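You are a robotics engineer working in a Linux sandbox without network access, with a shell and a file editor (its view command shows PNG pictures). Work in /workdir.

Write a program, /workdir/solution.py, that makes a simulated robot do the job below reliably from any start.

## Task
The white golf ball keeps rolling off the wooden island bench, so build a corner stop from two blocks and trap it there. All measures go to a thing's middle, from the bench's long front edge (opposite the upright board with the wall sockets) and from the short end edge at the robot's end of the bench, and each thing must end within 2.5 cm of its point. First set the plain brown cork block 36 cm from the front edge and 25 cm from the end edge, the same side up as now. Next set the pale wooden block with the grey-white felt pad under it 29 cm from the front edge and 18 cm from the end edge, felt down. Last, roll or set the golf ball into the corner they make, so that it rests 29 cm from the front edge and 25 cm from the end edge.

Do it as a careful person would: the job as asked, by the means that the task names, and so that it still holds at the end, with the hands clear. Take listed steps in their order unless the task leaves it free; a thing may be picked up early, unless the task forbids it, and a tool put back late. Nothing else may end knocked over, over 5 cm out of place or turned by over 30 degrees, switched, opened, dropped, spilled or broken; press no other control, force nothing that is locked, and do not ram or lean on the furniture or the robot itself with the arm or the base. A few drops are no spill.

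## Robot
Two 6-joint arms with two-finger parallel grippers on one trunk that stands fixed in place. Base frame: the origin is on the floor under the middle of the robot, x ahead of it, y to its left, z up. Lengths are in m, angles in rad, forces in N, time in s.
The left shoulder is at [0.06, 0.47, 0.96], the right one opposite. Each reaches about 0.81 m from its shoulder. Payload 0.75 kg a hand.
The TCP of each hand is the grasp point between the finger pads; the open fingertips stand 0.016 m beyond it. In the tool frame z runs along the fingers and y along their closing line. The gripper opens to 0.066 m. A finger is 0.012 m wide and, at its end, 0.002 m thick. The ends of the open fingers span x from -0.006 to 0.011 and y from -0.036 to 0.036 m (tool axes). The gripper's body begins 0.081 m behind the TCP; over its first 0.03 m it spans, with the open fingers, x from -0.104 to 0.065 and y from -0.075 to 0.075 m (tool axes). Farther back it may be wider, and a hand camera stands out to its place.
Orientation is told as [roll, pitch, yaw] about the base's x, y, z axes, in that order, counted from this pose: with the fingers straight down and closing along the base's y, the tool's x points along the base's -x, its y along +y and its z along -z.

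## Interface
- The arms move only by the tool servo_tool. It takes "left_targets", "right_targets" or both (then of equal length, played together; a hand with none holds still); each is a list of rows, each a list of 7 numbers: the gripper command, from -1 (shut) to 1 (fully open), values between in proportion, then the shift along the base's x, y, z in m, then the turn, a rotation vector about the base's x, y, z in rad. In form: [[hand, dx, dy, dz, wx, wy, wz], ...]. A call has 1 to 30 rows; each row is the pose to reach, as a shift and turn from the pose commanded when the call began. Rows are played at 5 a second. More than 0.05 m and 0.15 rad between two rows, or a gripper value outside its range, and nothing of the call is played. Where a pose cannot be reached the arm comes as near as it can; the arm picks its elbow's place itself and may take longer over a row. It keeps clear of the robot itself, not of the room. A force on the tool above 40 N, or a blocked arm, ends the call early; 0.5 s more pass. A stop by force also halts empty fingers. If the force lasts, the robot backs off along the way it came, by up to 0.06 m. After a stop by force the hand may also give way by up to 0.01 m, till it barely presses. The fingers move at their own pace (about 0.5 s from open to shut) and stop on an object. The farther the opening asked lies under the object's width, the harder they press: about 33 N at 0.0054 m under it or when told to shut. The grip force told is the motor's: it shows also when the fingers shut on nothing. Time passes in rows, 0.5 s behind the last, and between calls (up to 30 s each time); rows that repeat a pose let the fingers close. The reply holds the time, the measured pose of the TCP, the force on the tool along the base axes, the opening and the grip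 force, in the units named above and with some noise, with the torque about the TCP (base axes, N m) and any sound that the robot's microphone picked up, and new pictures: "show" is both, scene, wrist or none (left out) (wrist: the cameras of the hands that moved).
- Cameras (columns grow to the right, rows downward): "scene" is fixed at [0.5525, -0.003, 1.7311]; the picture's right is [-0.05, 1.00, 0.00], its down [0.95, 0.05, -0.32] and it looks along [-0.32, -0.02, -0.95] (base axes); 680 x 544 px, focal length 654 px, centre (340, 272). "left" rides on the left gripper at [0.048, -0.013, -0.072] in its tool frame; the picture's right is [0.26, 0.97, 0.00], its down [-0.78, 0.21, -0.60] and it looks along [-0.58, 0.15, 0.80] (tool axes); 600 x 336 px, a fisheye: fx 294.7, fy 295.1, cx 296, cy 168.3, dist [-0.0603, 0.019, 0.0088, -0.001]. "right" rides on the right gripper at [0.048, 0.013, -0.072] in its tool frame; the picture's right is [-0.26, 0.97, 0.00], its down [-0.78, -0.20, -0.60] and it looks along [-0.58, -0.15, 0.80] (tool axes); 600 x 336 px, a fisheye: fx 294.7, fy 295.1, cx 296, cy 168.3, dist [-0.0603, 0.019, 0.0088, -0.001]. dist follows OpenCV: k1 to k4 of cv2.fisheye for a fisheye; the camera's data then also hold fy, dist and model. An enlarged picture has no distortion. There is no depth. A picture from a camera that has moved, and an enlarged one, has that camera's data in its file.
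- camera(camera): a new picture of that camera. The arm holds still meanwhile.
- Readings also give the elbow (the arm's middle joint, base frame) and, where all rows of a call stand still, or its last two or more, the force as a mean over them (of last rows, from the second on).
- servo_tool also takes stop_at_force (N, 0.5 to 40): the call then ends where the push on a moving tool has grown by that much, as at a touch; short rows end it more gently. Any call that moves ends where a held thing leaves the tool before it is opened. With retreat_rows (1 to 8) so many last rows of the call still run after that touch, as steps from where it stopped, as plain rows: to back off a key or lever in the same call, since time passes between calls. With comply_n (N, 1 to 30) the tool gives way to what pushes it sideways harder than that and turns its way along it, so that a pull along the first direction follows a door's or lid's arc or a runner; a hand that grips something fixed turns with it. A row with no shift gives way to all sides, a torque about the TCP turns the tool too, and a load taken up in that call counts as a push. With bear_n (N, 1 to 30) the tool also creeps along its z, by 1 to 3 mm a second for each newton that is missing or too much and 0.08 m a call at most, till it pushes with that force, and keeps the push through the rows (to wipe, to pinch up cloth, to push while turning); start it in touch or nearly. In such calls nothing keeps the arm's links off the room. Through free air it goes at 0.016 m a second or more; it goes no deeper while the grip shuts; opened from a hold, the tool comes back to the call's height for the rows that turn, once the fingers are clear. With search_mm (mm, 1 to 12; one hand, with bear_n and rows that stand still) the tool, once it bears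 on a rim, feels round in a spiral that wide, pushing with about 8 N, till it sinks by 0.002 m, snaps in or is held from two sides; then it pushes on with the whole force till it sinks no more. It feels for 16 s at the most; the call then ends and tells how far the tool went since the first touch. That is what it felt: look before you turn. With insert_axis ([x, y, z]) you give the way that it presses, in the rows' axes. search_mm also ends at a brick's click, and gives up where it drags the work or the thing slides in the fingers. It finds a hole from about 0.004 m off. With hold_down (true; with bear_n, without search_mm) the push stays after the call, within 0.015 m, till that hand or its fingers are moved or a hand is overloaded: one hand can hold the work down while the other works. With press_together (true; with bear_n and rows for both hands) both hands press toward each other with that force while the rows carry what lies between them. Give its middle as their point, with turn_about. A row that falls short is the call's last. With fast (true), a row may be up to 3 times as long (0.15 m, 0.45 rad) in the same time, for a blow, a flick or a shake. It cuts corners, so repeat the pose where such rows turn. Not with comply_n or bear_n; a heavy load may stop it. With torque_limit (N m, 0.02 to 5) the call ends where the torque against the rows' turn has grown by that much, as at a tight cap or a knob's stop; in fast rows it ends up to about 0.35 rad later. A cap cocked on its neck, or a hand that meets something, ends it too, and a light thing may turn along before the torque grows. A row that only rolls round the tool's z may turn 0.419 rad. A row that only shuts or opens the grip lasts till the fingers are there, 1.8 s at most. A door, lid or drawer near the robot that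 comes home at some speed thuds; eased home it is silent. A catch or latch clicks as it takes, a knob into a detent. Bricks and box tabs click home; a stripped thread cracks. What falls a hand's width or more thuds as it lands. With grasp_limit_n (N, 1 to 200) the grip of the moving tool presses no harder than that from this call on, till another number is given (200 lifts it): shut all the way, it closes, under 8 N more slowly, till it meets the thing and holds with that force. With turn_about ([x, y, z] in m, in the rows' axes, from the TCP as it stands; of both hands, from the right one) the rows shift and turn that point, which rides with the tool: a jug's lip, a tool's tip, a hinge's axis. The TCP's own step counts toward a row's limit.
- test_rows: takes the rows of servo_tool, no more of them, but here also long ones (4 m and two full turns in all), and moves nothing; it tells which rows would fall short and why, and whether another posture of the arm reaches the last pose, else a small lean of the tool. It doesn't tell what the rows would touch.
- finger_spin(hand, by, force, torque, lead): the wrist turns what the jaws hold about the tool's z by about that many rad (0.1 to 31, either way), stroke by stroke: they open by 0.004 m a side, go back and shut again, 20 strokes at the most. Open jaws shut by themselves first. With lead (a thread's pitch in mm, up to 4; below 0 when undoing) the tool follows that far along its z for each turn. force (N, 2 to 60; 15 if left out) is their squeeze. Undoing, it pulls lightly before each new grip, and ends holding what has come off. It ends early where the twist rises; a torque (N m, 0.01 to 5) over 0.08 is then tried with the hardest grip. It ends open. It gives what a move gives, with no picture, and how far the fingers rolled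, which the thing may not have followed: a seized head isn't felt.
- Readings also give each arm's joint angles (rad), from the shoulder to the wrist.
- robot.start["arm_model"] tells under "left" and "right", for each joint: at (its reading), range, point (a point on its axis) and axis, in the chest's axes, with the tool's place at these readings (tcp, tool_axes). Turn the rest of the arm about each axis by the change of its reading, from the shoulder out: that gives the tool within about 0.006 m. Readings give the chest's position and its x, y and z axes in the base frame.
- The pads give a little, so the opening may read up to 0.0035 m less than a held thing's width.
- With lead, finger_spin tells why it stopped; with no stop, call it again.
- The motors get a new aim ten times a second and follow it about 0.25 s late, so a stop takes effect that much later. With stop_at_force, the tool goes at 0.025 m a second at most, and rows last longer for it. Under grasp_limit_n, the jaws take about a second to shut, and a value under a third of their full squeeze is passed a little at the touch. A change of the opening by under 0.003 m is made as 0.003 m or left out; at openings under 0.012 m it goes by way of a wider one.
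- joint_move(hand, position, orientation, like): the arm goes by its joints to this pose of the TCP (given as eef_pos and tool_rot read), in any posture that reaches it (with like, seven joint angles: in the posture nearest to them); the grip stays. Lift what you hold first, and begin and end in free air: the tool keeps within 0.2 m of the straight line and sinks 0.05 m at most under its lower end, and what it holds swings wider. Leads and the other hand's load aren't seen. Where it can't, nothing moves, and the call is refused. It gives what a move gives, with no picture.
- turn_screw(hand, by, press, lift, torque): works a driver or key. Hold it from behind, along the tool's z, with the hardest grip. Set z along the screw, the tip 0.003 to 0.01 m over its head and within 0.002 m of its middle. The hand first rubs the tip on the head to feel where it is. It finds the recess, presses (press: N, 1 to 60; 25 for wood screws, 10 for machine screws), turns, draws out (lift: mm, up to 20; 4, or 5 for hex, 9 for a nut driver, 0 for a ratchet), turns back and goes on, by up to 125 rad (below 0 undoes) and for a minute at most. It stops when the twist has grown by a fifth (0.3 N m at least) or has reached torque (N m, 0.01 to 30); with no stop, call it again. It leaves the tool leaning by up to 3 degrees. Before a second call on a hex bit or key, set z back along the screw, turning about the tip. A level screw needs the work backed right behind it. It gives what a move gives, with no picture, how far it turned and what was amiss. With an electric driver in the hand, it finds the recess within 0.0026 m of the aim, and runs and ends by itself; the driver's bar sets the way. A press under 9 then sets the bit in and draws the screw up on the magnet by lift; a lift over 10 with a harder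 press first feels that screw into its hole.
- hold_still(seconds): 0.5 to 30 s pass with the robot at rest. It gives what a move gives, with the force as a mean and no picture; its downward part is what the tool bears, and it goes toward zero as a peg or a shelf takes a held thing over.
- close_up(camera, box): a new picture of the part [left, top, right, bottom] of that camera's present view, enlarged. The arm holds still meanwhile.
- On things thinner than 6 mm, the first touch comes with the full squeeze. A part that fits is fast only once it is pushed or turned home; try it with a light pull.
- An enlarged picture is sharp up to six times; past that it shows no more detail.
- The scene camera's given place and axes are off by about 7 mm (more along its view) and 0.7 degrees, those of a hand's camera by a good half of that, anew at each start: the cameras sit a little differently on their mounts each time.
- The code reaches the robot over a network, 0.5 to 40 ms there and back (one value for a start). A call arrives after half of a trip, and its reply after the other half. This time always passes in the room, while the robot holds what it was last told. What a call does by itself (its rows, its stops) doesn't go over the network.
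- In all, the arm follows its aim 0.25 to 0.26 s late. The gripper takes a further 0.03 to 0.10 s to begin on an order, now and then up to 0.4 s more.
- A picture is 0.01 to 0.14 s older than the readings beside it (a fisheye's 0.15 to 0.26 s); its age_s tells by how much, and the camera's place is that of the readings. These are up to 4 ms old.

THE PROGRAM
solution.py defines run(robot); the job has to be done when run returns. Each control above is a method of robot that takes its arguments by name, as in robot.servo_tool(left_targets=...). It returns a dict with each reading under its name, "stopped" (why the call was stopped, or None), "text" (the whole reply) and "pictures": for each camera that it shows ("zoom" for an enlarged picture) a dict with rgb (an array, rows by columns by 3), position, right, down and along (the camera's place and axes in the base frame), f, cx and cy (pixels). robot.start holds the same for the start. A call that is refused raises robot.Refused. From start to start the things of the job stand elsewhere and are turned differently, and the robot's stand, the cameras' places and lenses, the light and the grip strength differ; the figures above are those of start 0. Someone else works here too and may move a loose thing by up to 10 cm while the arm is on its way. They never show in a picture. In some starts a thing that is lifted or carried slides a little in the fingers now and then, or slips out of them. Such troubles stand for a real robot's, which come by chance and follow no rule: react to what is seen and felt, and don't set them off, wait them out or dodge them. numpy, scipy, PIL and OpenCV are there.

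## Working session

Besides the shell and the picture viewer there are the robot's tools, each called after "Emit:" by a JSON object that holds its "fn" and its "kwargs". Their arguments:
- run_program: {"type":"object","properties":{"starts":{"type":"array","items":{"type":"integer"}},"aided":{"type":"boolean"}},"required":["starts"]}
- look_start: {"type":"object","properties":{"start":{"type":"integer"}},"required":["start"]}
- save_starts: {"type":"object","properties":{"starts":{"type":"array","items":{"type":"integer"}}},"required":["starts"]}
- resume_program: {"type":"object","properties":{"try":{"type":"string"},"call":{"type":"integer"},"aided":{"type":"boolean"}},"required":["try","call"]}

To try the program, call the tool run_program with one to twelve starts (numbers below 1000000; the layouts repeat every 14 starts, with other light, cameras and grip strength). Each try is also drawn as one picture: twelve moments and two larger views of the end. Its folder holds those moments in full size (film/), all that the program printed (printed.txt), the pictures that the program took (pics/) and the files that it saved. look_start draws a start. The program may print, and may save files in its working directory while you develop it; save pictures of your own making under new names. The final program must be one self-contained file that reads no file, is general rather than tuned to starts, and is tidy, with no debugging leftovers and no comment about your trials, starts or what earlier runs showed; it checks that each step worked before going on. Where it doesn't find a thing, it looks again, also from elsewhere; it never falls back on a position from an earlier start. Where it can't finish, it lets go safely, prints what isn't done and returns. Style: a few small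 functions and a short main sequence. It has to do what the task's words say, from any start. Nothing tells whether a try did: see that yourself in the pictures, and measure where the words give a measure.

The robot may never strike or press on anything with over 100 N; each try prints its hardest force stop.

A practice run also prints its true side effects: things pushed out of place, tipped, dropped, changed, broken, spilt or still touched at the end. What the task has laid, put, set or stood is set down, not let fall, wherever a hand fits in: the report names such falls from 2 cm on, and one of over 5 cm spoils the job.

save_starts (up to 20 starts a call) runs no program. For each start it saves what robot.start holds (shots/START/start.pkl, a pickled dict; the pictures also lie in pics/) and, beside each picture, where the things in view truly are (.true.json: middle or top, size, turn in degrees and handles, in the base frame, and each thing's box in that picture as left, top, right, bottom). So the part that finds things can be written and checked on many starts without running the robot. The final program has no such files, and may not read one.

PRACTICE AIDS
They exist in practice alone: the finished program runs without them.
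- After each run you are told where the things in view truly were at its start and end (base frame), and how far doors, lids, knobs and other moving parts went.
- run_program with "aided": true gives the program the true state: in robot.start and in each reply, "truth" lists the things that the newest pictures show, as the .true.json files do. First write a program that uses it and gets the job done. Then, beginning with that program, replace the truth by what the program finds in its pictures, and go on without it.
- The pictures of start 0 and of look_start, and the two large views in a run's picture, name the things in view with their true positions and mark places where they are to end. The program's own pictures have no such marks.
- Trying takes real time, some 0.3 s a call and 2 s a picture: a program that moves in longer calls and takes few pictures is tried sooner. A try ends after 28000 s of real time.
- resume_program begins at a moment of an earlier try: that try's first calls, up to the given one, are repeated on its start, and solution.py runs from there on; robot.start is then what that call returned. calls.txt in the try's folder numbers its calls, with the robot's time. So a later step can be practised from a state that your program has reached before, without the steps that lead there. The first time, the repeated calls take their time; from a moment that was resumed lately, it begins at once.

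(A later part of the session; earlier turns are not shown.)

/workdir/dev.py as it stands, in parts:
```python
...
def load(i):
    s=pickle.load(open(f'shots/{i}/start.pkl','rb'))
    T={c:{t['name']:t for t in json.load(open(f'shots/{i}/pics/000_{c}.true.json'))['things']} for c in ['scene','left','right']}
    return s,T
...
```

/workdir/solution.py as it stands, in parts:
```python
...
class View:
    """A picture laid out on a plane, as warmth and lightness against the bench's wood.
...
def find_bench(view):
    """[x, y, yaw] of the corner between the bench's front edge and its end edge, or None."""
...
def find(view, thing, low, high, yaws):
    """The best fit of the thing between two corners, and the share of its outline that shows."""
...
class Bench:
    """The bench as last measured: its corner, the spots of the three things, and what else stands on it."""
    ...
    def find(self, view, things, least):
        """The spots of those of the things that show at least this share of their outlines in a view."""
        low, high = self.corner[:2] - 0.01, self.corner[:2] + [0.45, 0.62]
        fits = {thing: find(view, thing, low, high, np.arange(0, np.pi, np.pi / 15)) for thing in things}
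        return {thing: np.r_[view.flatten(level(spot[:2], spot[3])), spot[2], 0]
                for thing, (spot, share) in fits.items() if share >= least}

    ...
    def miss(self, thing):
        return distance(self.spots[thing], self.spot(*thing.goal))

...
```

Emit:
{"fn": "run_program", "kwargs": {"starts": [1029,1024,1025,1026,1027,1028,1030,1031,1043,1032,1033,1034]}}

```text
start 1029: the program ran to its end; ended at 244 s after 120 calls; force stops 0; side effects: none; picture: runs/026_start1029/film.png
truly, at the start (base frame, m): waxing cork middle [0.331, -0.025, 0.897], turned -90.0 degrees; island bench top top [1.35, 0.055, 0.88], turned -90.0 degrees; felt block middle [0.283, 0.209, 0.899], turned 0.0 degrees; golf ball middle [0.303, -0.142, 0.901], turned -68.0 degrees; pack charger middle [0.4, 0.265, 0.906], turned 0.0 degrees; cell test button middle [0.565, 0.215, 0.962], slid to -0.0 (shut 0.0, open 0.005); cell tester probe middle [0.6, 0.306, 1.1], turned to 0.0 degrees (shut 0.0, open 90.0); cell tester middle [0.6, 0.248, 0.952], turned 0.0 degrees; pack charger cord middle [0.463, 0.417, 0.919]; green d cell middle [0.65, 0.055, 0.91], turned 0.0 degrees; pack charger plug middle [0.49, 0.485, 1.01], turned 0.0 degrees
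truly, at the end (base frame, m): waxing cork middle [0.497, 0.082, 0.897], turned 0.0 degrees; island bench top top [1.35, 0.055, 0.88], turned -90.0 degrees; felt block middle [0.423, -0.002, 0.899], turned -91.0 degrees; golf ball middle [0.498, 0.008, 0.901], turned -72.0 degrees; pack charger middle [0.4, 0.265, 0.906], turned 0.0 degrees
truly, parts that move: cell test button slides from 0 (shut) to 5 (open) mm: -0 at the start, -0 to -0 on the way, -0 at the end; cell tester probe turns from 0 (shut) to 90 (open) degrees: 0 at the start, 0 to 0 on the way, 0 at the end; soldering station switch turns from 0 (shut) to 50 (open) degrees: -0 at the start, -0 to -0 on the way, -0 at the end
Looking again: the cork block is not where it was
Done.

start 1024: the program ran to its end; ended at 287 s after 154 calls; force stops 0; side effects: none; picture: runs/026_start1024/film.png
truly, at the start (base frame, m): waxing cork middle [0.365, -0.113, 0.897], turned -90.0 degrees; island bench top top [1.35, 0.055, 0.88], turned -90.0 degrees; felt block middle [0.329, 0.06, 0.899], turned 0.0 degrees; golf ball middle [0.353, -0.033, 0.901], turned 175.0 degrees; pack charger middle [0.4, 0.265, 0.906], turned 0.0 degrees; cell test button middle [0.565, 0.215, 0.962], slid to -0.0 (shut 0.0, open 0.005); cell tester probe middle [0.6, 0.306, 1.1], turned to 0.0 degrees (shut 0.0, open 90.0); pack charger cord middle [0.463, 0.417, 0.919]; cell tester middle [0.6, 0.248, 0.952], turned 0.0 degrees; pack charger plug middle [0.49, 0.485, 1.01], turned 0.0 degrees; green d cell middle [0.65, 0.055, 0.91], turned 0.0 degrees
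truly, at the end (base frame, m): waxing cork middle [0.501, 0.082, 0.897], turned 1.0 degrees; felt block middle [0.423, 0.008, 0.899], turned -91.0 degrees; golf ball middle [0.499, 0.012, 0.901], turned 133.0 degrees; pack charger middle [0.4, 0.265, 0.906], turned 0.0 degrees
truly, parts that move: cell test button slides from 0 (shut) to 5 (open) mm: -0 at the start, -0 to -0 on the way, -0 at the end; cell tester probe turns from 0 (shut) to 90 (open) degrees: 0 at the start, 0 to 0 on the way, 0 at the end; soldering station switch turns from 0 (shut) to 50 (open) degrees: -0 at the start, -0 to -0 on the way, -0 at the end
Looking again: the right hand finds the golf ball away from where the scene camera shows it
Done.

start 1025: the program ran to its end; ended at 347 s after 182 calls; force stops 0; side effects: none; picture: runs/026_start1025/film.png
truly, at the start (base frame, m): waxing cork middle [0.391, -0.232, 0.897], turned -90.0 degrees; island bench top top [1.35, 0.055, 0.88], turned -90.0 degrees; felt block middle [0.347, 0.129, 0.899], turned 0.0 degrees; golf ball middle [0.294, -0.091, 0.901], turned 40.0 degrees; pack charger middle [0.4, 0.265, 0.906], turned 0.0 degrees; cell test button middle [0.565, 0.215, 0.962], slid to -0.0 (shut 0.0, open 0.005); cell tester probe middle [0.6, 0.306, 1.1], turned to 0.0 degrees (shut 0.0, open 90.0); pack charger cord middle [0.463, 0.417, 0.919]; cell tester middle [0.6, 0.248, 0.952], turned 0.0 degrees; green d cell middle [0.65, 0.055, 0.91], turned 0.0 degrees; pack charger plug middle [0.49, 0.485, 1.01], turned 0.0 degrees
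truly, at the end (base frame, m): waxing cork middle [0.498, 0.088, 0.897], turned 1.0 degrees; felt block middle [0.426, 0.015, 0.899], turned -91.0 degrees; golf ball middle [0.508, 0.009, 0.901], turned 30.0 degrees; pack charger middle [0.4, 0.265, 0.906], turned 0.0 degrees
truly, parts that move: cell test button slides from 0 (shut) to 5 (open) mm: -0 at the start, -0 to -0 on the way, -0 at the end; cell tester probe turns from 0 (shut) to 90 (open) degrees: 0 at the start, 0 to 0 on the way, 0 at the end; batteries drawer slides from 0 (shut) to 336 (open) mm: 0 at the start, 0 to 0 on the way, 0 at the end; soldering station switch turns from 0 (shut) to 50 (open) degrees: -0 at the start, -0 to -0 on the way, -0 at the end
Done.

start 1026: the program ran to its end; ended at 278 s after 146 calls; force stops 0; side effects: none; picture: runs/026_start1026/film.png
truly, at the start (base frame, m): waxing cork middle [0.333, -0.239, 0.897], turned -90.0 degrees; island bench top top [1.35, 0.055, 0.88], turned -90.0 degrees; felt block middle [0.303, 0.099, 0.899], turned 0.0 degrees; golf ball middle [0.294, 0.034, 0.901], turned -122.0 degrees; pack charger middle [0.4, 0.265, 0.906], turned 0.0 degrees; cell test button middle [0.565, 0.215, 0.962], slid to -0.0 (shut 0.0, open 0.005); cell tester probe middle [0.6, 0.306, 1.1], turned to 0.0 degrees (shut 0.0, open 90.0); pack charger cord middle [0.463, 0.417, 0.919]; cell tester middle [0.6, 0.248, 0.952], turned 0.0 degrees; green d cell middle [0.65, 0.055, 0.91], turned 0.0 degrees; pack charger plug middle [0.49, 0.485, 1.01], turned 0.0 degrees
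truly, at the end (base frame, m): waxing cork middle [0.501, 0.086, 0.897], turned 0.0 degrees; island bench top top [1.35, 0.055, 0.88], turned -90.0 degrees; felt block middle [0.429, 0.016, 0.899], turned -90.0 degrees; golf ball middle [0.504, 0.009, 0.901], turned -148.0 degrees; pack charger middle [0.4, 0.265, 0.906], turned 0.0 degrees
truly, parts that move: cell test button slides from 0 (shut) to 5 (open) mm: -0 at the start, -0 to -0 on the way, -0 at the end; cell tester probe turns from 0 (shut) to 90 (open) degrees: 0 at the start, 0 to 0 on the way, 0 at the end; batteries drawer slides from 0 (shut) to 336 (open) mm: 0 at the start, 0 to 0 on the way, 0 at the end; soldering station switch turns from 0 (shut) to 50 (open) degrees: -0 at the start, -0 to -0 on the way, -0 at the end
Done.

start 1027: the program ran to its end; ended at 307 s after 158 calls; force stops 0; side effects: none; picture: runs/026_start1027/film.png
truly, at the start (base frame, m): waxing cork middle [0.381, -0.18, 0.897], turned -90.0 degrees; island bench top top [1.35, 0.055, 0.88], turned -90.0 degrees; felt block middle [0.357, 0.068, 0.899], turned 0.0 degrees; golf ball middle [0.275, -0.033, 0.901], turned -138.0 degrees; pack charger middle [0.4, 0.265, 0.906], turned 0.0 degrees; cell test button middle [0.565, 0.215, 0.962], slid to -0.0 (shut 0.0, open 0.005); cell tester probe middle [0.6, 0.306, 1.1], turned to 0.0 degrees (shut 0.0, open 90.0); pack charger cord middle [0.463, 0.417, 0.919]; cell tester middle [0.6, 0.248, 0.952], turned 0.0 degrees; pack charger plug middle [0.49, 0.485, 1.01], turned 0.0 degrees; green d cell middle [0.65, 0.055, 0.91], turned 0.0 degrees
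truly, at the end (base frame, m): waxing cork middle [0.499, 0.087, 0.897], turned 1.0 degrees; island bench top top [1.35, 0.055, 0.88], turned -90.0 degrees; felt block middle [0.425, 0.019, 0.899], turned -90.0 degrees; golf ball middle [0.495, 0.019, 0.901], turned -151.0 degrees; pack charger middle [0.4, 0.265, 0.906], turned 0.0 degrees
truly, parts that move: cell test button slides from 0 (shut) to 5 (open) mm: -0 at the start, -0 to -0 on the way, -0 at the end; cell tester probe turns from 0 (shut) to 90 (open) degrees: 0 at the start, 0 to 0 on the way, 0 at the end; soldering station switch turns from 0 (shut) to 50 (open) degrees: -0 at the start, -0 to -0 on the way, -0 at the end
Looking again: the felt block is not where it was
Done.

start 1028: the program ran to its end; ended at 290 s after 150 calls; force stops 0; side effects: none; picture: runs/026_start1028/film.png
truly, at the start (base frame, m): waxing cork middle [0.378, -0.145, 0.897], turned -90.0 degrees; island bench top top [1.35, 0.055, 0.88], turned -90.0 degrees; felt block middle [0.359, 0.08, 0.899], turned 0.0 degrees; golf ball middle [0.31, -0.09, 0.901], turned -171.0 degrees; pack charger middle [0.4, 0.265, 0.906], turned 0.0 degrees; cell test button middle [0.565, 0.215, 0.962], slid to -0.0 (shut 0.0, open 0.005); cell tester probe middle [0.6, 0.306, 1.1], turned to 0.0 degrees (shut 0.0, open 90.0); cell tester middle [0.6, 0.248, 0.952], turned 0.0 degrees; pack charger cord middle [0.463, 0.417, 0.919]; green d cell middle [0.65, 0.055, 0.91], turned 0.0 degrees
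truly, at the end (base frame, m): waxing cork middle [0.497, 0.085, 0.897], turned 0.0 degrees; island bench top top [1.35, 0.055, 0.88], turned -90.0 degrees; felt block middle [0.43, 0.014, 0.899], turned -90.0 degrees; golf ball middle [0.498, 0.01, 0.901], turned 167.0 degrees; pack charger middle [0.4, 0.265, 0.906], turned 0.0 degrees
truly, parts that move: cell test button slides from 0 (shut) to 5 (open) mm: -0 at the start, -0 to -0 on the way, -0 at the end; cell tester probe turns from 0 (shut) to 90 (open) degrees: 0 at the start, 0 to 0 on the way, 0 at the end; soldering station switch turns from 0 (shut) to 50 (open) degrees: -0 at the start, -0 to -0 on the way, -0 at the end
Done.

start 1030: the program ran to its end; ended at 394 s after 212 calls; force stops 0; side effects: none; picture: runs/026_start1030/film.png
truly, at the start (base frame, m): waxing cork middle [0.351, -0.188, 0.897], turned -90.0 degrees; island bench top top [1.35, 0.055, 0.88], turned -90.0 degrees; felt block middle [0.3, 0.137, 0.899], turned 0.0 degrees; golf ball middle [0.342, -0.014, 0.901], turned 162.0 degrees; pack charger middle [0.4, 0.265, 0.906], turned 0.0 degrees; cell test button middle [0.565, 0.215, 0.962], slid to -0.0 (shut 0.0, open 0.005); cell tester probe middle [0.6, 0.306, 1.1], turned to 0.0 degrees (shut 0.0, open 90.0); cell tester middle [0.6, 0.248, 0.952], turned 0.0 degrees; pack charger cord middle [0.463, 0.417, 0.919]; green d cell middle [0.65, 0.055, 0.91], turned 0.0 degrees; pack charger plug middle [0.49, 0.485, 1.01], turned 0.0 degrees
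truly, at the end (base frame, m): waxing cork middle [0.492, 0.077, 0.897], turned -1.0 degrees; island bench top top [1.35, 0.055, 0.88], turned -90.0 degrees; felt block middle [0.421, 0.006, 0.899], turned -89.0 degrees; golf ball middle [0.498, 0.003, 0.901], turned 138.0 degrees; pack charger middle [0.4, 0.265, 0.906], turned 0.0 degrees
truly, parts that move: cell test button slides from 0 (shut) to 5 (open) mm: -0 at the start, -0 to -0 on the way, -0 at the end; cell tester probe turns from 0 (shut) to 90 (open) degrees: 0 at the start, 0 to 0 on the way, 0 at the end; batteries drawer slides from 0 (shut) to 336 (open) mm: 0 at the start, 0 to 0 on the way, 0 at the end; soldering station switch turns from 0 (shut) to 50 (open) degrees: -0 at the start, -0 to -0 on the way, -0 at the end
Done.

start 1031: the program ran to its end; ended at 221 s after 117 calls; force stops 0; side effects: none; picture: runs/026_start1031/film.png
truly, at the start (base frame, m): waxing cork middle [0.39, -0.104, 0.897], turned -90.0 degrees; island bench top top [1.35, 0.055, 0.88], turned -90.0 degrees; felt block middle [0.356, -0.026, 0.899], turned 0.0 degrees; golf ball middle [0.278, -0.072, 0.901], turned -60.0 degrees; pack charger middle [0.4, 0.265, 0.906], turned 0.0 degrees; cell test button middle [0.565, 0.215, 0.962], slid to -0.0 (shut 0.0, open 0.005); cell tester probe middle [0.6, 0.306, 1.1], turned to 0.0 degrees (shut 0.0, open 90.0); cell tester middle [0.6, 0.248, 0.952], turned 0.0 degrees; green d cell middle [0.65, 0.055, 0.91], turned 0.0 degrees; pack charger cord middle [0.463, 0.417, 0.919]
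truly, at the end (base frame, m): waxing cork middle [0.492, 0.086, 0.897], turned -2.0 degrees; island bench top top [1.35, 0.055, 0.88], turned -90.0 degrees; felt block middle [0.429, 0.021, 0.899], turned -84.0 degrees; golf ball middle [0.499, 0.017, 0.901], turned -72.0 degrees; pack charger middle [0.4, 0.265, 0.906], turned 0.0 degrees
truly, parts that move: cell test button slides from 0 (shut) to 5 (open) mm: -0 at the start, -0 to -0 on the way, -0 at the end; cell tester probe turns from 0 (shut) to 90 (open) degrees: 0 at the start, 0 to 0 on the way, 0 at the end; soldering station switch turns from 0 (shut) to 50 (open) degrees: -0 at the start, -0 to -0 on the way, -0 at the end
Done.

start 1043: the program ran to its end; ended at 279 s after 145 calls; force stops 0; side effects: none; picture: runs/026_start1043/film.png
truly, at the start (base frame, m): waxing cork middle [0.331, -0.025, 0.897], turned -90.0 degrees; island bench top top [1.35, 0.055, 0.88], turned -90.0 degrees; felt block middle [0.283, 0.209, 0.899], turned 0.0 degrees; golf ball middle [0.303, -0.142, 0.901], turned -68.0 degrees; pack charger middle [0.4, 0.265, 0.906], turned 0.0 degrees; cell test button middle [0.565, 0.215, 0.962], slid to -0.0 (shut 0.0, open 0.005); cell tester probe middle [0.6, 0.306, 1.1], turned to 0.0 degrees (shut 0.0, open 90.0); pack charger cord middle [0.463, 0.417, 0.919]; cell tester middle [0.6, 0.248, 0.952], turned 0.0 degrees; pack charger plug middle [0.49, 0.485, 1.01], turned 0.0 degrees; green d cell middle [0.65, 0.055, 0.91], turned 0.0 degrees
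truly, at the end (base frame, m): waxing cork middle [0.499, 0.082, 0.897], turned 0.0 degrees; island bench top top [1.35, 0.055, 0.88], turned -90.0 degrees; felt block middle [0.423, 0.012, 0.899], turned -92.0 degrees; golf ball middle [0.498, 0.008, 0.901], turned -73.0 degrees; pack charger middle [0.4, 0.265, 0.906], turned 0.0 degrees
truly, parts that move: cell test button slides from 0 (shut) to 5 (open) mm: -0 at the start, -0 to -0 on the way, -0 at the end; cell tester probe turns from 0 (shut) to 90 (open) degrees: 0 at the start, 0 to 0 on the way, 0 at the end; soldering station switch turns from 0 (shut) to 50 (open) degrees: -0 at the start, -0 to -0 on the way, -0 at the end
Done.

start 1032: the program ran to its end; ended at 243 s after 122 calls; force stops 0; side effects: none; picture: runs/026_start1032/film.png
truly, at the start (base frame, m): waxing cork middle [0.387, -0.028, 0.897], turned -90.0 degrees; island bench top top [1.35, 0.055, 0.88], turned -90.0 degrees; felt block middle [0.311, 0.122, 0.899], turned 0.0 degrees; golf ball middle [0.312, -0.104, 0.901], turned 90.0 degrees; pack charger middle [0.4, 0.265, 0.906], turned 0.0 degrees; cell test button middle [0.565, 0.215, 0.962], slid to -0.0 (shut 0.0, open 0.005); cell tester probe middle [0.6, 0.306, 1.1], turned to 0.0 degrees (shut 0.0, open 90.0); cell tester middle [0.6, 0.248, 0.952], turned 0.0 degrees; pack charger cord middle [0.463, 0.417, 0.919]; green d cell middle [0.65, 0.055, 0.91], turned 0.0 degrees
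truly, at the end (base frame, m): waxing cork middle [0.495, 0.084, 0.897], turned 0.0 degrees; island bench top top [1.35, 0.055, 0.88], turned -90.0 degrees; felt block middle [0.426, 0.012, 0.899], turned -90.0 degrees; golf ball middle [0.499, 0.006, 0.901], turned 75.0 degrees; pack charger middle [0.4, 0.265, 0.906], turned 0.0 degrees
truly, parts that move: cell test button slides from 0 (shut) to 5 (open) mm: -0 at the start, -0 to -0 on the way, -0 at the end; cell tester probe turns from 0 (shut) to 90 (open) degrees: 0 at the start, 0 to 0 on the way, 0 at the end; soldering station switch turns from 0 (shut) to 50 (open) degrees: -0 at the start, -0 to -0 on the way, -0 at the end
Looking again: the felt block is not where it was
Done.

start 1033: the program ran to its end; ended at 234 s after 123 calls; force stops 0; side effects: none; picture: runs/026_start1033/film.png
truly, at the start (base frame, m): waxing cork middle [0.419, -0.061, 0.897], turned -90.0 degrees; island bench top top [1.35, 0.055, 0.88], turned -90.0 degrees; felt block middle [0.326, -0.009, 0.899], turned 0.0 degrees; golf ball middle [0.33, -0.096, 0.901], turned -73.0 degrees; pack charger middle [0.4, 0.265, 0.906], turned 0.0 degrees; cell test button middle [0.565, 0.215, 0.962], slid to -0.0 (shut 0.0, open 0.005); cell tester probe middle [0.6, 0.306, 1.1], turned to 0.0 degrees (shut 0.0, open 90.0); cell tester middle [0.6, 0.248, 0.952], turned 0.0 degrees; green d cell middle [0.65, 0.055, 0.91], turned 0.0 degrees; pack charger cord middle [0.463, 0.417, 0.919]
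truly, at the end (base frame, m): waxing cork middle [0.498, 0.082, 0.897], turned 2.0 degrees; island bench top top [1.35, 0.055, 0.88], turned -90.0 degrees; felt block middle [0.426, 0.019, 0.899], turned -89.0 degrees; golf ball middle [0.5, 0.011, 0.901], turned -77.0 degrees; pack charger middle [0.4, 0.265, 0.906], turned 0.0 degrees
truly, parts that move: cell test button slides from 0 (shut) to 5 (open) mm: -0 at the start, -0 to -0 on the way, -0 at the end; cell tester probe turns from 0 (shut) to 90 (open) degrees: 0 at the start, 0 to 0 on the way, 0 at the end; soldering station switch turns from 0 (shut) to 50 (open) degrees: -0 at the start, -0 to -0 on the way, -0 at the end
Looking again: the left hand finds the cork block away from where the scene camera shows it
Done.

start 1034: the program ran to its end; ended at 276 s after 128 calls; force stops 0; side effects: none; picture: runs/026_start1034/film.png
truly, at the start (base frame, m): waxing cork middle [0.392, -0.199, 0.897], turned -90.0 degrees; island bench top top [1.35, 0.055, 0.88], turned -90.0 degrees; felt block middle [0.332, 0.046, 0.899], turned 0.0 degrees; golf ball middle [0.267, -0.101, 0.901], turned -93.0 degrees; pack charger middle [0.4, 0.265, 0.906], turned 0.0 degrees; cell test button middle [0.565, 0.215, 0.962], slid to -0.0 (shut 0.0, open 0.005); cell tester probe middle [0.6, 0.306, 1.1], turned to 0.0 degrees (shut 0.0, open 90.0); cell tester middle [0.6, 0.248, 0.952], turned 0.0 degrees; pack charger cord middle [0.463, 0.417, 0.919]; green d cell middle [0.65, 0.055, 0.91], turned 0.0 degrees
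truly, at the end (base frame, m): waxing cork middle [0.493, 0.074, 0.897], turned -4.0 degrees; island bench top top [1.35, 0.055, 0.88], turned -90.0 degrees; felt block middle [0.427, 0.018, 0.899], turned -87.0 degrees; golf ball middle [0.505, 0.004, 0.901], turned -95.0 degrees; pack charger middle [0.4, 0.265, 0.906], turned 0.0 degrees
truly, parts that move: cell test button slides from 0 (shut) to 5 (open) mm: -0 at the start, -0 to -0 on the way, -0 at the end; cell tester probe turns from 0 (shut) to 90 (open) degrees: 0 at the start, 0 to 0 on the way, 0 at the end; batteries drawer slides from 0 (shut) to 336 (open) mm: 0 at the start, 0 to 0 on the way, 0 at the end; soldering station switch turns from 0 (shut) to 50 (open) degrees: -0 at the start, -0 to -0 on the way, -0 at the end
Looking again: the right hand finds the cork block away from where the scene camera shows it
Looking again: the cork block is not where it was
Done.
```

```bash
cd /workdir && cat > seq.py <<'E'
import sys,glob,json,numpy as np,cv2,solution as M
for d in sys.argv[1:]:
    corner=None; last=None; print(d)
    for f in sorted(glob.glob(d+'/pics/*_scene.png'))[1:]:
        cam=json.load(open(f[:-3]+'json')); cam={k:(np.array(v) if isinstance(v,list) else v) for k,v in cam.items()}; cam['rgb']=cv2.imread(f)[...,::-1]
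        v=M.View(cam); corner=M.find_bench(v) if corner is None else corner
        b=M.Bench(v,corner); b.spots=b.find(v,M.THINGS,.6)
        if len(b.spots)==3: print('  ',f[-13:-10],{t.name[:4]:round(1e3*b.miss(t)) for t in b.spots})
E
python3 seq.py runs/026_start1030 > /tmp/a.txt & python3 seq.py runs/026_start1025 > /tmp/b.txt; wait; cat /tmp/a.txt /tmp/b.txt; cmp solution.py runs/026_start1034/solution.py && echo "final file is the tested one"; grep -n -E "open\(|LOG|truth|pickle" solution.py
```

```text
runs/026_start1030
   004 {'cork': 305, 'felt': 185, 'golf': 155}
   005 {'cork': 305, 'felt': 185, 'golf': 155}
   046 {'cork': 265, 'felt': 185, 'golf': 155}
   089 {'cork': 14, 'felt': 184, 'golf': 155}
   128 {'cork': 3, 'felt': 185, 'golf': 154}
   166 {'cork': 3, 'felt': 9, 'golf': 154}
   206 {'cork': 3, 'felt': 1, 'golf': 155}
   242 {'cork': 3, 'felt': 1, 'golf': 8}
   244 {'cork': 3, 'felt': 1, 'golf': 8}
runs/026_start1025
   004 {'cork': 334, 'felt': 138, 'golf': 230}
   005 {'cork': 334, 'felt': 138, 'golf': 230}
   050 {'cork': 193, 'felt': 138, 'golf': 230}
   096 {'cork': 2, 'felt': 138, 'golf': 230}
   108 {'cork': 2, 'felt': 137, 'golf': 230}
   135 {'cork': 2, 'felt': 14, 'golf': 230}
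   173 {'cork': 2, 'felt': 3, 'golf': 230}
   210 {'cork': 2, 'felt': 3, 'golf': 11}
   212 {'cork': 2, 'felt': 3, 'golf': 11}
final file is the tested one
```

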